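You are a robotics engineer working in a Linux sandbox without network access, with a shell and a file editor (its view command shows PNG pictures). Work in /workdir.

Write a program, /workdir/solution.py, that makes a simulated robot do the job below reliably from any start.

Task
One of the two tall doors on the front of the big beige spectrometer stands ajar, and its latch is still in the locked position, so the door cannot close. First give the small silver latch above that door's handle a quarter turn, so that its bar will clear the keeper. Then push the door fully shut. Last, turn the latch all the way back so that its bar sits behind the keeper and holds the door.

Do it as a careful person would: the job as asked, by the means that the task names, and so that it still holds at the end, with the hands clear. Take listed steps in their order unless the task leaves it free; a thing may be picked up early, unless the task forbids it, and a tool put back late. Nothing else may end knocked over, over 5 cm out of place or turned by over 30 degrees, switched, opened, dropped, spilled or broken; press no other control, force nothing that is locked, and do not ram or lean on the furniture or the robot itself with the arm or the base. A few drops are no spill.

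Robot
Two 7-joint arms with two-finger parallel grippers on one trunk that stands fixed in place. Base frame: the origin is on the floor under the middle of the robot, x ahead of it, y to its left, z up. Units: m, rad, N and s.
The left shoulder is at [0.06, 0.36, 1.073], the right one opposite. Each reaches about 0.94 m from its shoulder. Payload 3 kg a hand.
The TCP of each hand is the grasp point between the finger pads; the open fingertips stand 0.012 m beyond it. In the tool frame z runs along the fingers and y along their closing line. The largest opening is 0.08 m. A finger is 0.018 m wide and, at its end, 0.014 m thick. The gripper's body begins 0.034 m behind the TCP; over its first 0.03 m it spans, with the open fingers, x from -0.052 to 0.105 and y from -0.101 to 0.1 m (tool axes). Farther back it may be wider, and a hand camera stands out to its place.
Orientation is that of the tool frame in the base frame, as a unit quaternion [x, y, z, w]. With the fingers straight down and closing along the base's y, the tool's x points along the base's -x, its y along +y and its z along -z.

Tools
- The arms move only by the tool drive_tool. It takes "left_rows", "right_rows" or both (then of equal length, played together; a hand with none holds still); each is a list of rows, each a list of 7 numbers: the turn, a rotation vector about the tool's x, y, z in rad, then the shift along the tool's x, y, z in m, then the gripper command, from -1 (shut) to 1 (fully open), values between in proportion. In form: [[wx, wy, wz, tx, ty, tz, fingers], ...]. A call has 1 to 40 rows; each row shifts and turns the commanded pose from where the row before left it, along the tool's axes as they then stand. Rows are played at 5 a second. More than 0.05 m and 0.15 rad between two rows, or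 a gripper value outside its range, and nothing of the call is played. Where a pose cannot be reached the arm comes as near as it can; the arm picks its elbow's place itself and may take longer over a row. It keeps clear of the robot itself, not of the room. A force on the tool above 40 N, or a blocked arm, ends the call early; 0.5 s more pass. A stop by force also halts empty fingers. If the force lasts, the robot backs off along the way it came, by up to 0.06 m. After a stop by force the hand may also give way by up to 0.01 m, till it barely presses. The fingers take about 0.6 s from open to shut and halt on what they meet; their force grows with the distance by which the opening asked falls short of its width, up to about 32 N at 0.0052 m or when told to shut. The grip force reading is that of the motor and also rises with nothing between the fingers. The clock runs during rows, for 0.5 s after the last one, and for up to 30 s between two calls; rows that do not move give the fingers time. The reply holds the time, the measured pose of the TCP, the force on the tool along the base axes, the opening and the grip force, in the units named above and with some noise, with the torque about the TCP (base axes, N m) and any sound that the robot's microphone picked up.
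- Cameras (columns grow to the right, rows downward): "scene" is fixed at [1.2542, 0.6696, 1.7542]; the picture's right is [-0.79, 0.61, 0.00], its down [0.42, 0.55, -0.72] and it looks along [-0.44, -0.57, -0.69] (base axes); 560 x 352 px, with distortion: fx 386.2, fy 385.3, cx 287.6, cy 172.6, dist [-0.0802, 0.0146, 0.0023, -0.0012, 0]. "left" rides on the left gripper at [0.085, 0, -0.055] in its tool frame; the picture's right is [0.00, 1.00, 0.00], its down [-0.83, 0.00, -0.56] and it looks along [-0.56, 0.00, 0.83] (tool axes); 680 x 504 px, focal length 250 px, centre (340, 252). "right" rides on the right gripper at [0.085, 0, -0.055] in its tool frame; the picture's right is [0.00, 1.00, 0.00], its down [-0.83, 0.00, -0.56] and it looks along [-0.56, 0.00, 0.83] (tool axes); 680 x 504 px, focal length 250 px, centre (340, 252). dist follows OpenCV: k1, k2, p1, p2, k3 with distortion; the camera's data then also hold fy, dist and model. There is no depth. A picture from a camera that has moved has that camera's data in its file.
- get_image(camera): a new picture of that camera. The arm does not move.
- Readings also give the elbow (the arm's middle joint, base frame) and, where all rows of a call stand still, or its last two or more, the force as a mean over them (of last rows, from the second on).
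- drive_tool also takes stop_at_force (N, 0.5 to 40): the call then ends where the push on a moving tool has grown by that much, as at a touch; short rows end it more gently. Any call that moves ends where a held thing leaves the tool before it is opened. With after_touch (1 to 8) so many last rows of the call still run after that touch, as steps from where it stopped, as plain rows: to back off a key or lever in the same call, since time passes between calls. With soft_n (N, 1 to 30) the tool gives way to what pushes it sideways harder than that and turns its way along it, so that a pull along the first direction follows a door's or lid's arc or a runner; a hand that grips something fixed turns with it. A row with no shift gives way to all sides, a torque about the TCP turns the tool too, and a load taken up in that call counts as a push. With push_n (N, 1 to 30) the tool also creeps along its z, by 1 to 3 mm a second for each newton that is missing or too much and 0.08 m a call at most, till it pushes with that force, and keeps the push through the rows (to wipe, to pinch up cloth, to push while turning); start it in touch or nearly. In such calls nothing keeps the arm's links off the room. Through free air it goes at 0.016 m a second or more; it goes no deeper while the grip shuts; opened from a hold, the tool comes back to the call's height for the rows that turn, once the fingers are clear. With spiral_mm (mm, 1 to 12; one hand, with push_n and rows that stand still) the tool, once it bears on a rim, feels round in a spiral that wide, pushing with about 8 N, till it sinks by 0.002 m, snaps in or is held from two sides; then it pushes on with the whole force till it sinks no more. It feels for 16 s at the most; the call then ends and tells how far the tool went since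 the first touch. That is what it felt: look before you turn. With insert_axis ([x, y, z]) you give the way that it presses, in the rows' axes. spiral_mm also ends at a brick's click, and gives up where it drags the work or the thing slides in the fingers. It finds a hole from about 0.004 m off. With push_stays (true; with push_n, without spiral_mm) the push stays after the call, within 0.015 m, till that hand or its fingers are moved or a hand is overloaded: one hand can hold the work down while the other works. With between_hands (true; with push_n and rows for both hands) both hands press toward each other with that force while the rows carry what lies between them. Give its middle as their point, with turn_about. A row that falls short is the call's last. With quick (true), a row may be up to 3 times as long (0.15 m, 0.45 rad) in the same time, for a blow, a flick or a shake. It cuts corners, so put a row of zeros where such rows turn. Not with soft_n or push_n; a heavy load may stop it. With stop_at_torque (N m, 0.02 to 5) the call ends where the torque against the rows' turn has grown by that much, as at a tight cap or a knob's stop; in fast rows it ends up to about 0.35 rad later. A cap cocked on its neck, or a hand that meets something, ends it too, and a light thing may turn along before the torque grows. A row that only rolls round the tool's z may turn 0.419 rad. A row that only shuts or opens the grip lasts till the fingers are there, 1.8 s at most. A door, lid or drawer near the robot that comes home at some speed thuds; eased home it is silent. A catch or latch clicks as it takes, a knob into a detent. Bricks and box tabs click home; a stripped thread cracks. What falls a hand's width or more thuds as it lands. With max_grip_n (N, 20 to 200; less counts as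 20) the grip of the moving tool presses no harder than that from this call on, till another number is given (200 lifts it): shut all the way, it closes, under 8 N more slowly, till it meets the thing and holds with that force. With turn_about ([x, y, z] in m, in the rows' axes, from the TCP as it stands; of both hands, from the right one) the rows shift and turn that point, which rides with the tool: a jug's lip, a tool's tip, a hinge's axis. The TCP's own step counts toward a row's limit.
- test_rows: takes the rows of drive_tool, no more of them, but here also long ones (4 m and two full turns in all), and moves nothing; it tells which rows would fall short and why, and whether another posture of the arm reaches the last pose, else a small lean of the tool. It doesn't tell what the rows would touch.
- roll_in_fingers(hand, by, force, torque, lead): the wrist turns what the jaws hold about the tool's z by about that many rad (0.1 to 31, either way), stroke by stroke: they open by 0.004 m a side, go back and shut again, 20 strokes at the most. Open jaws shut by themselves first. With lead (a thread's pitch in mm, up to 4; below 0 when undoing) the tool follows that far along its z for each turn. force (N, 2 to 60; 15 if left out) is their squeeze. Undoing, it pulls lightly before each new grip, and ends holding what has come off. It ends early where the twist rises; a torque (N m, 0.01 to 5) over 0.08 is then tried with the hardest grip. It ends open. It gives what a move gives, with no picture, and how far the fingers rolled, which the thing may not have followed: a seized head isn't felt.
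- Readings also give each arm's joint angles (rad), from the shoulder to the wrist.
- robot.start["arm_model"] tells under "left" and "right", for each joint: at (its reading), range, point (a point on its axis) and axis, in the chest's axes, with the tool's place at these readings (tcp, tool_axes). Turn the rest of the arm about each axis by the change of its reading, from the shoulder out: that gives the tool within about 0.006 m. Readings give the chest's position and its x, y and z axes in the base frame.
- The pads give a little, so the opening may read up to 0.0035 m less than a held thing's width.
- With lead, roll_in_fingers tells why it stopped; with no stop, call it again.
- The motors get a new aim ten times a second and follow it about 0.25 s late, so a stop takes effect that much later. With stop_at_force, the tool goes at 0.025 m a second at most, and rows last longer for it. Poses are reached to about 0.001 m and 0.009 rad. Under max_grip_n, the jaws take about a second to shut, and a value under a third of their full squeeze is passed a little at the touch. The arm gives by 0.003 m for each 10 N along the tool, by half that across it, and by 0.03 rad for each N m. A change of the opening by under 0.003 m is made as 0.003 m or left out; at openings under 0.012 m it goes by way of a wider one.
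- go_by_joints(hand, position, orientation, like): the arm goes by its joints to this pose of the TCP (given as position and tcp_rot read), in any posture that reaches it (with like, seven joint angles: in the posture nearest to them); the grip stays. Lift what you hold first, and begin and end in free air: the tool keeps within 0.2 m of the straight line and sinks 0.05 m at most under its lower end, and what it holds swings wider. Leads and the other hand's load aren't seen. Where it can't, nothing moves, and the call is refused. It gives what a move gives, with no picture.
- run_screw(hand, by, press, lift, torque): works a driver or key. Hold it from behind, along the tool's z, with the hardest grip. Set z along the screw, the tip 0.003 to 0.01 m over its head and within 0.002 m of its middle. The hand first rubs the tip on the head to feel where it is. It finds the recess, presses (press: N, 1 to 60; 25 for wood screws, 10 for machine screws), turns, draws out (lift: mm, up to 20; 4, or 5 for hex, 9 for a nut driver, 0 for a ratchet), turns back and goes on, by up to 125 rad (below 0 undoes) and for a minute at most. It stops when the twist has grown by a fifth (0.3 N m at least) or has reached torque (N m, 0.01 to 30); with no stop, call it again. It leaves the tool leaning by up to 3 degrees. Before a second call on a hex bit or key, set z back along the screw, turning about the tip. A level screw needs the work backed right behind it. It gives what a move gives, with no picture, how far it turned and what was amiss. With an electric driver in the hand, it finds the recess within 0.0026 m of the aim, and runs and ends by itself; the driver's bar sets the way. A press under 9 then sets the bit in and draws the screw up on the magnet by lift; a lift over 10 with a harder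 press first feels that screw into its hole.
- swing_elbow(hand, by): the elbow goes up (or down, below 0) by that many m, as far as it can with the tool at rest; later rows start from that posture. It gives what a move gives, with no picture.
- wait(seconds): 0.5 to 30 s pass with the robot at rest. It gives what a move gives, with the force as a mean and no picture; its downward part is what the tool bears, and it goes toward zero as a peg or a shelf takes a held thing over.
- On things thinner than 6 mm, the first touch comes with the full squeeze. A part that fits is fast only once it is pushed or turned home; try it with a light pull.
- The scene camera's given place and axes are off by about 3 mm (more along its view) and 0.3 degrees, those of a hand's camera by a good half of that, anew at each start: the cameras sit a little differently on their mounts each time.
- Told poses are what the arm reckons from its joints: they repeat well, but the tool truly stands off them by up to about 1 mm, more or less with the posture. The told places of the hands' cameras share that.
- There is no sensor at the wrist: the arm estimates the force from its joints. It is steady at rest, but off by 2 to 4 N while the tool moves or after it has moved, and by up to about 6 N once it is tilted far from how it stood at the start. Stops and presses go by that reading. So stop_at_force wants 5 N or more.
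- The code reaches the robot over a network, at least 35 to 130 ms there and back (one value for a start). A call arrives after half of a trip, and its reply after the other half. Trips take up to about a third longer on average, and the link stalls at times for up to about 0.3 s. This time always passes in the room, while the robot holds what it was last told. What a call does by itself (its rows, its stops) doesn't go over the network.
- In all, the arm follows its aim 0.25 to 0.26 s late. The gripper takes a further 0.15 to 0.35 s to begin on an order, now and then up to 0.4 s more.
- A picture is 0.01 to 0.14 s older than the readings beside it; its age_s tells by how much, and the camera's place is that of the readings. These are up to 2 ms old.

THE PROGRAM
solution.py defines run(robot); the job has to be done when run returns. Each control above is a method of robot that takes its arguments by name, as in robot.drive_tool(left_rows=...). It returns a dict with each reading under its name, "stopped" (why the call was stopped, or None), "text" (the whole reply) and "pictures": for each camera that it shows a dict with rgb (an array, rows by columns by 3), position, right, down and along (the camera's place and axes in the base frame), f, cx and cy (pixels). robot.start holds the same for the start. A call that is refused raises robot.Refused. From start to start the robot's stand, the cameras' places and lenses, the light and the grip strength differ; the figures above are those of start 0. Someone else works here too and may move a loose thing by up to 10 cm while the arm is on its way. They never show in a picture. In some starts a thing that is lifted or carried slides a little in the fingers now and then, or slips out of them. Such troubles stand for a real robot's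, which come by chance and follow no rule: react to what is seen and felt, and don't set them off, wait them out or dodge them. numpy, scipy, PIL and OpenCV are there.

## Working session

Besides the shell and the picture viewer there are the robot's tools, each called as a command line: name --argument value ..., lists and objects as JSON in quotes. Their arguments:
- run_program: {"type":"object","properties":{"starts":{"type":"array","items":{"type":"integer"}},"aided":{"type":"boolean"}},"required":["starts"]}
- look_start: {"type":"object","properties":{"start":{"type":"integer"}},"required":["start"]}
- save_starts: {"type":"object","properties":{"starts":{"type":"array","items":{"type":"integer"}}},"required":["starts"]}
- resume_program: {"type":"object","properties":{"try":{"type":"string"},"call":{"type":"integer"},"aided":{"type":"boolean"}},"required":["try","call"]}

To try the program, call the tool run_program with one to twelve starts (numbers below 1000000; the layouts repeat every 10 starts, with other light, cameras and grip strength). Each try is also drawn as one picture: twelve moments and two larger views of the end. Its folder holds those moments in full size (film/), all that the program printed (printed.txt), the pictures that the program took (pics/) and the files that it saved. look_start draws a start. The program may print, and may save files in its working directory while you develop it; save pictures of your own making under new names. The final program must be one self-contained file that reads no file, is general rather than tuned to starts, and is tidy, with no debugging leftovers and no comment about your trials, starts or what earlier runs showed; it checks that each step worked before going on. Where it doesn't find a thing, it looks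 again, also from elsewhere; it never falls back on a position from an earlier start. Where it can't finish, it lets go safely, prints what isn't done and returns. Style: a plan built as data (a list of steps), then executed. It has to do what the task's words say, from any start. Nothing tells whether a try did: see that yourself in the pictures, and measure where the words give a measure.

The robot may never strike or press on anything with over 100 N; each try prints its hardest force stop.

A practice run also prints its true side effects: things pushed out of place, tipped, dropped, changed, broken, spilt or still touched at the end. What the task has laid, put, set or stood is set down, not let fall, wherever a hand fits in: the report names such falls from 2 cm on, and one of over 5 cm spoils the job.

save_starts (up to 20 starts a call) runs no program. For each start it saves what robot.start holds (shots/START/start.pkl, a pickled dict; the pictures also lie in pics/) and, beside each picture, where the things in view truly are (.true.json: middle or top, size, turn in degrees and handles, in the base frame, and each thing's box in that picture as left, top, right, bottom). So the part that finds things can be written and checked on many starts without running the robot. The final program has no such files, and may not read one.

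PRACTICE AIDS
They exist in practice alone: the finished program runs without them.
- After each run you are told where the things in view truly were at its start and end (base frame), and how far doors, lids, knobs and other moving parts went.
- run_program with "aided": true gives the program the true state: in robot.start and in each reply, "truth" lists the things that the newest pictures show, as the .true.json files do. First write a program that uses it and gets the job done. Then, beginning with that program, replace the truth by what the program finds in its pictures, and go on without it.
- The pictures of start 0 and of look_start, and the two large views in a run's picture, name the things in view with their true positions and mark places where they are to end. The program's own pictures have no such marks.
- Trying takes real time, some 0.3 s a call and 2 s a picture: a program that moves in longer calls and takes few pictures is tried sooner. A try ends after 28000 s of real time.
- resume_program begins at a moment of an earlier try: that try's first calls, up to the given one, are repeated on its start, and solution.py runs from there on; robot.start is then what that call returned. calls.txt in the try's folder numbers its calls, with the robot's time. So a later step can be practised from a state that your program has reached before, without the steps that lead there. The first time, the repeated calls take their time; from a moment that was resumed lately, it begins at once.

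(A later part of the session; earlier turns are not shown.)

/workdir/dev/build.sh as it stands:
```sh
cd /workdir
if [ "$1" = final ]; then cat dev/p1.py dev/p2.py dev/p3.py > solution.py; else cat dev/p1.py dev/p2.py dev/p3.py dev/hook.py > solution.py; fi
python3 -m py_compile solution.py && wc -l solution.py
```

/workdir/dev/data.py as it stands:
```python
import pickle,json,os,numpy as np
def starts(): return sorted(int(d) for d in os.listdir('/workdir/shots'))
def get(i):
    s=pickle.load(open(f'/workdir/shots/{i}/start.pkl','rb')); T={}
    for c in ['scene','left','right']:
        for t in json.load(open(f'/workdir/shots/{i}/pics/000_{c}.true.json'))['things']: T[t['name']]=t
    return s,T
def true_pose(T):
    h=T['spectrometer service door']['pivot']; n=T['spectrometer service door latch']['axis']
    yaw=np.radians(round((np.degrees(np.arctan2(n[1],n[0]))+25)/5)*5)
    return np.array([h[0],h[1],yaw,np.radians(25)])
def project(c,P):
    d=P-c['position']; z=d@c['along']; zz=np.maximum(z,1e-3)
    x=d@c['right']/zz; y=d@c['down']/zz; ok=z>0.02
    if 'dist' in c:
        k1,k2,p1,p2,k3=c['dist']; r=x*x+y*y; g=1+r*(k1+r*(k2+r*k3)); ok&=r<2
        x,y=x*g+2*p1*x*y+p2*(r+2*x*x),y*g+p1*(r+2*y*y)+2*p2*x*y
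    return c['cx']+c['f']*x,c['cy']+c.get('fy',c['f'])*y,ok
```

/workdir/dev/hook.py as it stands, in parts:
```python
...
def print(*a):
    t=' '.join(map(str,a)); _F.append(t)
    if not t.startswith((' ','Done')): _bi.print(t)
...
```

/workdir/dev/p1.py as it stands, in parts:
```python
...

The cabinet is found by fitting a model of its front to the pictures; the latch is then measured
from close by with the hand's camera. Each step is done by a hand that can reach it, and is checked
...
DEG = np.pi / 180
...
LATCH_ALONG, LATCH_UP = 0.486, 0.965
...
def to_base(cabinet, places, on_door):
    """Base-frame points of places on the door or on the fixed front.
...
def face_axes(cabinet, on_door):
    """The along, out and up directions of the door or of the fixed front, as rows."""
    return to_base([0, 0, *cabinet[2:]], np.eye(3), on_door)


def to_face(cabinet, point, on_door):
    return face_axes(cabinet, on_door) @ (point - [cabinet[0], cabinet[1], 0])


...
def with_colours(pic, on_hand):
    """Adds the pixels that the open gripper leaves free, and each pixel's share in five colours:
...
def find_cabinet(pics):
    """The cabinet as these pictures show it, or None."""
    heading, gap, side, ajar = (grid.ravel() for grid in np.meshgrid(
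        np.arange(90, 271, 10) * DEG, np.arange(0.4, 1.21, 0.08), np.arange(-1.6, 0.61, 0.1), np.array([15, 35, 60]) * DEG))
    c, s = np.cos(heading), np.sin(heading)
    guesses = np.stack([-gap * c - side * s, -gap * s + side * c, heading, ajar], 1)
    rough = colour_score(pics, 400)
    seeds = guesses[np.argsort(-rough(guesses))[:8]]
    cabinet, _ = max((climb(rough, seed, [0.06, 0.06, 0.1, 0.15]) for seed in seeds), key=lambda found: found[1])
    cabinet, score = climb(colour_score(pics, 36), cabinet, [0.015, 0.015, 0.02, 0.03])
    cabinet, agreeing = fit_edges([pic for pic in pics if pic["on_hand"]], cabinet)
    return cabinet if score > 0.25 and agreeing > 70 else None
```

```bash
cd /workdir; cat > dev/v6.py <<'E'
import sys,time; sys.path.insert(0,'dev')
from data import starts,get,true_pose
src=open('dev/p1.py').read().replace("    return cabinet if score","    global Q; Q=(score,agreeing)\n    return cabinet if score")
exec(src)
from multiprocessing import Pool
def one(i):
    s,T=get(i); c=find_cabinet([with_colours(p,n!='scene') for n,p in s['pictures'].items()])
    try: t=true_pose(T)
    except KeyError: return (i,'no truth',Q)
    if c is None: return (i,None,Q)
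    L=(LATCH_ALONG,0,LATCH_UP)
    e=face_axes(t,True)@(to_base(c,L,True)-to_base(t,L,True))
    front=to_face(c,to_base(t,L,False),False)[1]
    return (i,1000*e[0],1000*e[1],1000*front,((c[2]-c[3])-(t[2]-t[3]))/DEG,*Q)
with Pool(4) as p: R=p.map(one,starts())
print([r for r in R if len(r)<7])
A=np.array([r for r in R if len(r)==7]); print(len(A))
for k,n in enumerate(['along','out','front','yaw','score','agree'],1):
    j=np.abs(A[:,k]).argmax(); print(n,'mean %.2f sd %.2f min %.2f max %.2f'%(A[:,k].mean(),A[:,k].std(),A[:,k].min(),A[:,k].max()),int(A[j,0]))
E
OMP_NUM_THREADS=1 python3 dev/v6.py
```

```text
[]
100
along mean -0.90 sd 2.21 min -7.75 max 3.55 42
out mean -1.16 sd 3.23 min -11.02 max 6.84 13
front mean 0.10 sd 1.94 min -4.37 max 5.90 845675
yaw mean 0.19 sd 0.40 min -0.74 max 0.99 13
score mean 0.81 sd 0.10 min 0.48 max 1.07 44
agree mean 171.25 sd 21.65 min 131.00 max 217.00 71
```

```bash
cd /workdir; python3 -m pyflakes solution.py 2>&1 | head; awk 'length>120{print FILENAME": "FNR": "length}' solution.py; python3 - <<'E'
import re,ast
s=open('/workdir/solution.py').read(); t=ast.parse(s)
names=set()
for n in ast.walk(t):
    if isinstance(n,(ast.FunctionDef,ast.ClassDef)): names.add(n.name)
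for n in t.body:
    if isinstance(n,ast.Assign):
        for x in ast.walk(n.targets[0]):
            if isinstance(x,ast.Name): names.add(x.id)
print('used once:',[n for n in names if len(re.findall(r'\b'+n+r'\b',s))==1])
E
grep -n -i -E "truth|pickle|open\(|debug|trial|start [0-9]" solution.py
```

```text
python3.13: No module named pyflakes
solution.py: 230: 124
used once: []
```

```bash
cd /workdir; python3 - <<'E'
s=open('dev/p1.py').read()
a='''        np.arange(90, 271, 10) * DEG, np.arange(0.4, 1.21, 0.08), np.arange(-1.6, 0.61, 0.1), np.array([15, 35, 60]) * DEG))
'''
assert a in s
s=s.replace(a,'''        np.arange(90, 271, 10) * DEG, np.arange(0.4, 1.21, 0.08), np.arange(-1.6, 0.61, 0.1),
        np.array([15, 35, 60]) * DEG))
''')
open('dev/p1.py','w').write(s)
E
sh dev/build.sh final; awk 'length>120' solution.py; sed -n '236,250p;335,352p' solution.py; tail -50 solution.py
```

```text
699 solution.py
    cabinet, _ = max((climb(rough, seed, [0.06, 0.06, 0.1, 0.15]) for seed in seeds), key=lambda found: found[1])
    cabinet, score = climb(colour_score(pics, 36), cabinet, [0.015, 0.015, 0.02, 0.03])
    cabinet, agreeing = fit_edges([pic for pic in pics if pic["on_hand"]], cabinet)
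    return cabinet if score > 0.25 and agreeing > 70 else None


# ---------------------------------------------------------------------------------- finding the latch

Sighting = namedtuple("Sighting", "pic pixel wing span")  # span: the columns that the wing's length covers
PIXEL_DOUBT, MOUNT_SHIFT_DOUBT, MOUNT_TILT_DOUBT, HEIGHT_DOUBT = 0.6, 0.0017, 0.003, 0.003


def circle(radius, out, count):
    angles = np.linspace(0, 2 * np.pi, count, endpoint=False)
    return np.stack([radius * np.cos(angles), np.full(count, out), radius * np.sin(angles)], 1)
class Hand:
    """One arm. A pose is the TCP's position and the tool's rotation matrix, in the base frame."""

    def __init__(self, robot, side):
        self.robot, self.side, self.reading = robot, side, robot.start
        self.opening = FULL_OPENING
        self.grip_offset = 0.0  # how much farther from the door this hand has to grip than it seems
        self.shoulder = np.add(robot.start["chest position"], robot.start["arm_model"][side]["point"][0])
        self.rest_rotation = self.pose()[1]

    def pose(self):
        return (np.array(self.reading[self.side + "_position"]),
                Rotation.from_quat(self.reading[self.side + "_tcp_rot"]).as_matrix())

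    def row(self, spin=(0, 0, 0), shift=(0, 0, 0)):
        return [float(value) for value in (*spin, *shift, 2 * self.opening / FULL_OPENING - 1)]

    def rows(self, poses, stride, swing=0.12):

    def latch_unlocked(self):
        self.measure_latch(self.hand, self.stance)
        return self.wing_is_at(UNLOCKED)

    def door_shut(self):
        self.measure_latch(self.hand, self.stance)
        return self.came_home and self.door_is_flush()

    def door_locked(self):
        self.measure_latch(self.hand, self.stance)
        return self.wing_is_at(LOCKED) and self.door_is_flush()

    def hand_clear(self):
        return self.hand_distance() > FAR


Step = namedtuple("Step", "name action check")
PLAN = [
    Step("find the door that stands ajar", Job.find_door, Job.door_found),
    Step("give the latch a quarter turn", Job.unlock, Job.latch_unlocked),
    Step("push the door shut", Job.shut_door, Job.door_shut),
    Step("turn the latch all the way back", Job.lock, Job.door_locked),
    Step("take the hand away", Job.withdraw, Job.hand_clear),
]
ATTEMPTS = 4


def carry_out(job, step):
    """Tries a step till its check passes; after a failed attempt the hand lets go and looks anew."""
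    for _ in range(ATTEMPTS):
        try:
            step.action(job)
            if step.check(job):
                return True
            print(f"{step.name}: the check did not pass")
        except (Trouble, job.robot.Refused) as trouble:
            print(f"{step.name}: {trouble}")
            job.measured = False
        job.let_go()
    return False


def run(robot):
    job = Job(robot)
    for number, step in enumerate(PLAN):
        if not carry_out(job, step):
            print("Not done: " + "; ".join(rest.name for rest in PLAN[number:]))
            return
        print("Done: " + step.name)
```

run_program --starts '[200100,311211,422322,533433,644544,755655,866766,977877,188988,299099]'

```text
start 200100: the program ran to its end; ended at 131 s after 111 calls; force stops 0; side effects: none; picture: runs/016_start200100/film.png
truly, at the start (base frame, m): spectrometer service door latch middle [0.823, 0.013, 0.971], turned to 0.0 degrees (shut 0.0, open 90.0); spectrometer service door middle [0.994, 0.075, 0.538], turned to 25.0 degrees (shut 0.0, open 80.0); spectrometer mains door latch middle [0.805, -0.296, 0.971], turned to 0.0 degrees (shut 0.0, open 90.0)
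truly, at the end (base frame, m): spectrometer service door latch middle [0.94, -0.162, 0.971], turned to -0.0 degrees (shut 0.0, open 90.0); spectrometer service door middle [1.068, -0.034, 0.538], turned to 0.0 degrees (shut 0.0, open 80.0); spectrometer mains door latch middle [0.805, -0.296, 0.971], turned to 0.0 degrees (shut 0.0, open 90.0)
truly, parts that move: spectrometer service door latch turns from 0 (shut) to 90 (open) degrees: 0 at the start, 0 to 90 on the way, -0 at the end; spectrometer service door turns from 0 (shut) to 80 (open) degrees: 25 at the start, 0 to 25.1 on the way, 0 at the end; spectrometer mains door latch turns from 0 (shut) to 90 (open) degrees: 0 at the start, 0 to 0 on the way, 0 at the end; spare fittings case right clip turns from 0 (shut) to 80 (open) degrees: -0 at the start, -0 to -0 on the way, -0 at the end; spare fittings case left clip turns from 0 (shut) to 80 (open) degrees: -0 at the start, -0 to -0 on the way, -0 at the end; spare fittings case lid turns from 0 (shut) to 115 (open) degrees: -0 at the start, -0 to -0 on the way, -0 at the end
Done: find the door that stands ajar
Done: give the latch a quarter turn
Done: push the door shut
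Done: turn the latch all the way back
Done: take the hand away

start 311211: the program ran to its end; ended at 104 s after 62 calls; force stops 0; side effects: none; picture: runs/016_start311211/film.png
truly, at the start (base frame, m): spectrometer service door latch middle [0.752, 0.084, 0.971], turned to 0.0 degrees (shut 0.0, open 90.0); spectrometer service door middle [0.923, 0.145, 0.538], turned to 25.0 degrees (shut 0.0, open 80.0); red tool case right clip middle [0.759, -0.349, 1.34], turned to -0.0 degrees (shut 0.0, open 80.0); spectrometer mains door latch middle [0.735, -0.225, 0.971], turned to 0.0 degrees (shut 0.0, open 90.0)
truly, at the end (base frame, m): spectrometer service door latch middle [0.869, -0.091, 0.971], turned to -0.0 degrees (shut 0.0, open 90.0); spectrometer service door middle [0.998, 0.037, 0.538], turned to 0.0 degrees (shut 0.0, open 80.0); spectrometer mains door latch middle [0.735, -0.225, 0.971], turned to 0.0 degrees (shut 0.0, open 90.0); red tool case right clip middle [0.759, -0.349, 1.34], turned to -0.0 degrees (shut 0.0, open 80.0)
truly, parts that move: spectrometer service door latch turns from 0 (shut) to 90 (open) degrees: 0 at the start, 0 to 90 on the way, -0 at the end; spectrometer service door turns from 0 (shut) to 80 (open) degrees: 25 at the start, 0 to 25.1 on the way, 0 at the end; red tool case right clip turns from 0 (shut) to 80 (open) degrees: -0 at the start, -0 to -0 on the way, -0 at the end; spectrometer mains door latch turns from 0 (shut) to 90 (open) degrees: 0 at the start, 0 to 0 on the way, 0 at the end; spare fittings case right clip turns from 0 (shut) to 80 (open) degrees: -0 at the start, -0 to -0 on the way, -0 at the end; spare fittings case left clip turns from 0 (shut)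 to 80 (open) degrees: -0 at the start, -0 to -0 on the way, -0 at the end; red tool case left clip turns from 0 (shut) to 80 (open) degrees: -0 at the start, -0 to -0 on the way, -0 at the end; spare fittings case lid turns from 0 (shut) to 115 (open) degrees: -0 at the start, -0 to -0 on the way, -0 at the end
Done: find the door that stands ajar
Done: give the latch a quarter turn
Done: push the door shut
Done: turn the latch all the way back
Done: take the hand away

start 422322: the program ran to its end; ended at 137 s after 101 calls; force stops 0; side effects: none; picture: runs/016_start422322/film.png
truly, at the start (base frame, m): spectrometer service door latch middle [0.788, 0.048, 0.971], turned to 0.0 degrees (shut 0.0, open 90.0); spectrometer service door middle [0.958, 0.11, 0.538], turned to 25.0 degrees (shut 0.0, open 80.0); red tool case right clip middle [0.794, -0.385, 1.34], turned to -0.0 degrees (shut 0.0, open 80.0); spectrometer mains door latch middle [0.77, -0.261, 0.971], turned to 0.0 degrees (shut 0.0, open 90.0); red tool case left clip middle [0.943, -0.255, 1.34], turned to -0.0 degrees (shut 0.0, open 80.0); red tool case middle [0.943, -0.405, 1.322], turned -139.0 degrees
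truly, at the end (base frame, m): spectrometer service door latch middle [0.904, -0.127, 0.971], turned to -0.0 degrees (shut 0.0, open 90.0); spectrometer service door middle [1.033, 0.001, 0.538], turned to 0.0 degrees (shut 0.0, open 80.0); spectrometer mains door latch middle [0.77, -0.261, 0.971], turned to 0.0 degrees (shut 0.0, open 90.0)
truly, parts that move: spectrometer service door latch turns from 0 (shut) to 90 (open) degrees: 0 at the start, 0 to 90 on the way, -0 at the end; spectrometer service door turns from 0 (shut) to 80 (open) degrees: 25 at the start, 0 to 25 on the way, 0 at the end; red tool case right clip turns from 0 (shut) to 80 (open) degrees: -0 at the start, -0 to -0 on the way, -0 at the end; spectrometer mains door latch turns from 0 (shut) to 90 (open) degrees: 0 at the start, 0 to 0 on the way, 0 at the end; red tool case left clip turns from 0 (shut) to 80 (open) degrees: -0 at the start, -0 to -0 on the way, -0 at the end; spare fittings case right clip turns from 0 (shut) to 80 (open) degrees: -0 at the start, -0 to -0 on the way, -0 at the end; spare fittings case left clip turns from 0 (shut) to 80 (open) degrees: -0 at the start, -0 to -0 on the way, -0 at the end; spare fittings case lid turns from 0 (shut) to 115 (open) degrees: -0 at the start, -0 to -0 on the way, -0 at the end
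Done: find the door that stands ajar
Done: give the latch a quarter turn
Done: push the door shut
Done: turn the latch all the way back
Done: take the hand away

start 533433: the program ran to its end; ended at 130 s after 110 calls; force stops 0; side effects: none; picture: runs/016_start533433/film.png
truly, at the start (base frame, m): spectrometer service door latch middle [0.823, 0.013, 0.971], turned to 0.0 degrees (shut 0.0, open 90.0); spectrometer service door middle [0.994, 0.074, 0.538], turned to 25.0 degrees (shut 0.0, open 80.0); spectrometer mains door latch middle [0.805, -0.296, 0.971], turned to 0.0 degrees (shut 0.0, open 90.0)
truly, at the end (base frame, m): spectrometer service door latch middle [0.94, -0.162, 0.971], turned to -0.0 degrees (shut 0.0, open 90.0); spectrometer service door middle [1.068, -0.034, 0.538], turned to 0.0 degrees (shut 0.0, open 80.0); spectrometer mains door latch middle [0.805, -0.296, 0.971], turned to 0.0 degrees (shut 0.0, open 90.0)
truly, parts that move: spectrometer service door latch turns from 0 (shut) to 90 (open) degrees: 0 at the start, 0 to 90 on the way, -0 at the end; spectrometer service door turns from 0 (shut) to 80 (open) degrees: 25 at the start, 0 to 25.1 on the way, 0 at the end; spectrometer mains door latch turns from 0 (shut) to 90 (open) degrees: 0 at the start, 0 to 0 on the way, 0 at the end; spare fittings case right clip turns from 0 (shut) to 80 (open) degrees: -0 at the start, -0 to -0 on the way, -0 at the end; red tool case left clip turns from 0 (shut) to 80 (open) degrees: -0 at the start, -0 to -0 on the way, -0 at the end; spare fittings case lid turns from 0 (shut) to 115 (open) degrees: -0 at the start, -0 to -0 on the way, -0 at the end
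Done: find the door that stands ajar
Done: give the latch a quarter turn
Done: push the door shut
Done: turn the latch all the way back
Done: take the hand away

start 644544: the program ran to its end; ended at 108 s after 62 calls; force stops 0; side effects: none; picture: runs/016_start644544/film.png
truly, at the start (base frame, m): spectrometer service door latch middle [0.752, 0.084, 0.971], turned to 0.0 degrees (shut 0.0, open 90.0); spectrometer service door middle [0.923, 0.145, 0.538], turned to 25.0 degrees (shut 0.0, open 80.0); spectrometer mains door latch middle [0.735, -0.225, 0.971], turned to 0.0 degrees (shut 0.0, open 90.0)
truly, at the end (base frame, m): spectrometer service door latch middle [0.869, -0.091, 0.971], turned to -0.0 degrees (shut 0.0, open 90.0); spectrometer service door middle [0.998, 0.037, 0.538], turned to 0.0 degrees (shut 0.0, open 80.0); spectrometer mains door latch middle [0.735, -0.225, 0.971], turned to 0.0 degrees (shut 0.0, open 90.0)
truly, parts that move: spectrometer service door latch turns from 0 (shut) to 90 (open) degrees: 0 at the start, 0 to 90 on the way, -0 at the end; spectrometer service door turns from 0 (shut) to 80 (open) degrees: 25 at the start, 0 to 25.1 on the way, 0 at the end; spectrometer mains door latch turns from 0 (shut) to 90 (open) degrees: 0 at the start, 0 to 0 on the way, 0 at the end; spare fittings case right clip turns from 0 (shut) to 80 (open) degrees: -0 at the start, -0 to -0 on the way, -0 at the end; spare fittings case left clip turns from 0 (shut) to 80 (open) degrees: -0 at the start, -0 to -0 on the way, -0 at the end; spare fittings case lid turns from 0 (shut) to 115 (open) degrees: -0 at the start, -0 to -0 on the way, -0 at the end
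Done: find the door that stands ajar
Done: give the latch a quarter turn
Done: push the door shut
Done: turn the latch all the way back
Done: take the hand away

start 755655: the program ran to its end; ended at 95 s after 53 calls; force stops 0; side effects: none; picture: runs/016_start755655/film.png
truly, at the start (base frame, m): spectrometer service door latch middle [0.473, 0.541, 0.971], turned to 0.0 degrees (shut 0.0, open 90.0); spectrometer service door middle [0.55, 0.705, 0.538], turned to 25.0 degrees (shut 0.0, open 80.0); red tool case right clip middle [0.783, 0.239, 1.34], turned to -0.0 degrees (shut 0.0, open 80.0); spectrometer mains door latch middle [0.679, 0.31, 0.971], turned to 0.0 degrees (shut 0.0, open 90.0)
truly, at the end (base frame, m): spectrometer service door latch middle [0.679, 0.5, 0.971], turned to 0.0 degrees (shut 0.0, open 90.0); spectrometer service door middle [0.68, 0.681, 0.538], turned to 0.0 degrees (shut 0.0, open 80.0); spectrometer mains door latch middle [0.679, 0.31, 0.971], turned to 0.0 degrees (shut 0.0, open 90.0); red tool case right clip middle [0.783, 0.239, 1.34], turned to -0.0 degrees (shut 0.0, open 80.0)
truly, parts that move: spectrometer service door latch turns from 0 (shut) to 90 (open) degrees: 0 at the start, 0 to 90 on the way, 0 at the end; spectrometer service door turns from 0 (shut) to 80 (open) degrees: 25 at the start, 0 to 25 on the way, 0 at the end; red tool case right clip turns from 0 (shut) to 80 (open) degrees: -0 at the start, -0 to -0 on the way, -0 at the end; spectrometer mains door latch turns from 0 (shut) to 90 (open) degrees: 0 at the start, 0 to 0 on the way, 0 at the end; spare fittings case right clip turns from 0 (shut) to 80 (open) degrees: -0 at the start, -0 to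 -0 on the way, -0 at the end; spare fittings case left clip turns from 0 (shut) to 80 (open) degrees: -0 at the start, -0 to -0 on the way, -0 at the end; red tool case left clip turns from 0 (shut) to 80 (open) degrees: -0 at the start, -0 to -0 on the way, -0 at the end; spare fittings case lid turns from 0 (shut) to 115 (open) degrees: -0 at the start, -0 to -0 on the way, -0 at the end
Done: find the door that stands ajar
Done: give the latch a quarter turn
Done: push the door shut
Done: turn the latch all the way back
Done: take the hand away

start 866766: the program ran to its end; ended at 130 s after 110 calls; force stops 0; side effects: none; picture: runs/016_start866766/film.png
truly, at the start (base frame, m): spectrometer service door latch middle [0.823, 0.013, 0.971], turned to 0.0 degrees (shut 0.0, open 90.0); spectrometer service door middle [0.994, 0.075, 0.538], turned to 25.0 degrees (shut 0.0, open 80.0); spectrometer mains door latch middle [0.805, -0.296, 0.971], turned to 0.0 degrees (shut 0.0, open 90.0)
truly, at the end (base frame, m): spectrometer service door latch middle [0.94, -0.162, 0.971], turned to -0.0 degrees (shut 0.0, open 90.0); spectrometer service door middle [1.069, -0.034, 0.538], turned to 0.0 degrees (shut 0.0, open 80.0); spectrometer mains door latch middle [0.805, -0.296, 0.971], turned to 0.0 degrees (shut 0.0, open 90.0)
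truly, parts that move: spectrometer service door latch turns from 0 (shut) to 90 (open) degrees: 0 at the start, 0 to 90 on the way, -0 at the end; spectrometer service door turns from 0 (shut) to 80 (open) degrees: 25 at the start, 0 to 25 on the way, 0 at the end; spectrometer mains door latch turns from 0 (shut) to 90 (open) degrees: 0 at the start, 0 to 0 on the way, 0 at the end; spare fittings case right clip turns from 0 (shut) to 80 (open) degrees: -0 at the start, -0 to -0 on the way, -0 at the end; spare fittings case left clip turns from 0 (shut) to 80 (open) degrees: -0 at the start, -0 to -0 on the way, -0 at the end; red tool case left clip turns from 0 (shut) to 80 (open) degrees: -0 at the start, -0 to -0 on the way, -0 at the end; spare fittings case lid turns from 0 (shut) to 115 (open) degrees: -0 at the start, -0 to -0 on the way, -0 at the end
Done: find the door that stands ajar
Done: give the latch a quarter turn
Done: push the door shut
Done: turn the latch all the way back
Done: take the hand away

start 977877: the program ran to its end; ended at 107 s after 62 calls; force stops 0; side effects: none; picture: runs/016_start977877/film.png
truly, at the start (base frame, m): spectrometer service door latch middle [0.752, 0.084, 0.971], turned to 0.0 degrees (shut 0.0, open 90.0); spectrometer service door middle [0.923, 0.145, 0.538], turned to 25.0 degrees (shut 0.0, open 80.0); spectrometer mains door latch middle [0.735, -0.225, 0.971], turned to 0.0 degrees (shut 0.0, open 90.0)
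truly, at the end (base frame, m): spectrometer service door latch middle [0.869, -0.091, 0.971], turned to 0.0 degrees (shut 0.0, open 90.0); spectrometer service door middle [0.998, 0.037, 0.538], turned to -0.0 degrees (shut 0.0, open 80.0); spectrometer mains door latch middle [0.735, -0.225, 0.971], turned to 0.0 degrees (shut 0.0, open 90.0)
truly, parts that move: spectrometer service door latch turns from 0 (shut) to 90 (open) degrees: 0 at the start, 0 to 89.8 on the way, 0 at the end; spectrometer service door turns from 0 (shut) to 80 (open) degrees: 25 at the start, 0 to 25 on the way, -0 at the end; spectrometer mains door latch turns from 0 (shut) to 90 (open) degrees: 0 at the start, 0 to 0 on the way, 0 at the end; spare fittings case right clip turns from 0 (shut) to 80 (open) degrees: -0 at the start, -0 to -0 on the way, -0 at the end; spare fittings case left clip turns from 0 (shut) to 80 (open) degrees: -0 at the start, -0 to -0 on the way, -0 at the end; red tool case left clip turns from 0 (shut) to 80 (open) degrees: -0 at the start, -0 to -0 on the way, -0 at the end; spare fittings case lid turns from 0 (shut) to 115 (open) degrees: -0 at the start, -0 to -0 on the way, -0 at the end
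Done: find the door that stands ajar
Done: give the latch a quarter turn
Done: push the door shut
Done: turn the latch all the way back
Done: take the hand away

start 188988: the program ran to its end; ended at 110 s after 60 calls; force stops 0; side effects: none; picture: runs/016_start188988/film.png
truly, at the start (base frame, m): spectrometer service door latch middle [0.717, 0.049, 0.971], turned to 0.0 degrees (shut 0.0, open 90.0); spectrometer service door middle [0.888, 0.11, 0.538], turned to 25.0 degrees (shut 0.0, open 80.0); spectrometer mains door latch middle [0.699, -0.261, 0.971], turned to 0.0 degrees (shut 0.0, open 90.0)
truly, at the end (base frame, m): spectrometer service door latch middle [0.834, -0.126, 0.971], turned to 0.0 degrees (shut 0.0, open 90.0); spectrometer service door middle [0.962, 0.001, 0.538], turned to -0.0 degrees (shut 0.0, open 80.0); spectrometer mains door latch middle [0.699, -0.261, 0.971], turned to 0.0 degrees (shut 0.0, open 90.0)
truly, parts that move: spectrometer service door latch turns from 0 (shut) to 90 (open) degrees: 0 at the start, 0 to 90 on the way, 0 at the end; spectrometer service door turns from 0 (shut) to 80 (open) degrees: 25 at the start, 0 to 25 on the way, -0 at the end; spectrometer mains door latch turns from 0 (shut) to 90 (open) degrees: 0 at the start, 0 to 0 on the way, 0 at the end; spare fittings case right clip turns from 0 (shut) to 80 (open) degrees: -0 at the start, -0 to -0 on the way, -0 at the end; spare fittings case left clip turns from 0 (shut) to 80 (open) degrees: -0 at the start, -0 to -0 on the way, -0 at the end; spare fittings case lid turns from 0 (shut) to 115 (open) degrees: -0 at the start, -0 to -0 on the way, -0 at the end
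Done: find the door that stands ajar
Done: give the latch a quarter turn
Done: push the door shut
Done: turn the latch all the way back
Done: take the hand away

start 299099: the program ran to its end; ended at 131 s after 110 calls; force stops 0; side effects: none; picture: runs/016_start299099/film.png
truly, at the start (base frame, m): spectrometer service door latch middle [0.823, 0.013, 0.971], turned to 0.0 degrees (shut 0.0, open 90.0); spectrometer service door middle [0.994, 0.074, 0.538], turned to 25.0 degrees (shut 0.0, open 80.0); spectrometer mains door latch middle [0.805, -0.296, 0.971], turned to 0.0 degrees (shut 0.0, open 90.0); red tool case right clip middle [0.829, -0.42, 1.34], turned to -0.0 degrees (shut 0.0, open 80.0)
truly, at the end (base frame, m): spectrometer service door latch middle [0.94, -0.162, 0.971], turned to -0.0 degrees (shut 0.0, open 90.0); spectrometer service door middle [1.069, -0.034, 0.538], turned to -0.0 degrees (shut 0.0, open 80.0); spectrometer mains door latch middle [0.805, -0.296, 0.971], turned to 0.0 degrees (shut 0.0, open 90.0)
truly, parts that move: spectrometer service door latch turns from 0 (shut) to 90 (open) degrees: 0 at the start, 0 to 90 on the way, -0 at the end; spectrometer service door turns from 0 (shut) to 80 (open) degrees: 25 at the start, 0 to 25 on the way, -0 at the end; spectrometer mains door latch turns from 0 (shut) to 90 (open) degrees: 0 at the start, 0 to 0 on the way, 0 at the end; red tool case right clip turns from 0 (shut) to 80 (open) degrees: -0 at the start, -0 to -0 on the way, -0 at the end; spare fittings case right clip turns from 0 (shut) to 80 (open) degrees: -0 at the start, -0 to -0 on the way, -0 at the end; spare fittings case left clip turns from 0 (shut) to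 80 (open) degrees: -0 at the start, -0 to -0 on the way, -0 at the end; red tool case left clip turns from 0 (shut) to 80 (open) degrees: -0 at the start, -0 to -0 on the way, -0 at the end; spare fittings case lid turns from 0 (shut) to 115 (open) degrees: -0 at the start, -0 to -0 on the way, -0 at the end
Done: find the door that stands ajar
Done: give the latch a quarter turn
Done: push the door shut
Done: turn the latch all the way back
Done: take the hand away
```

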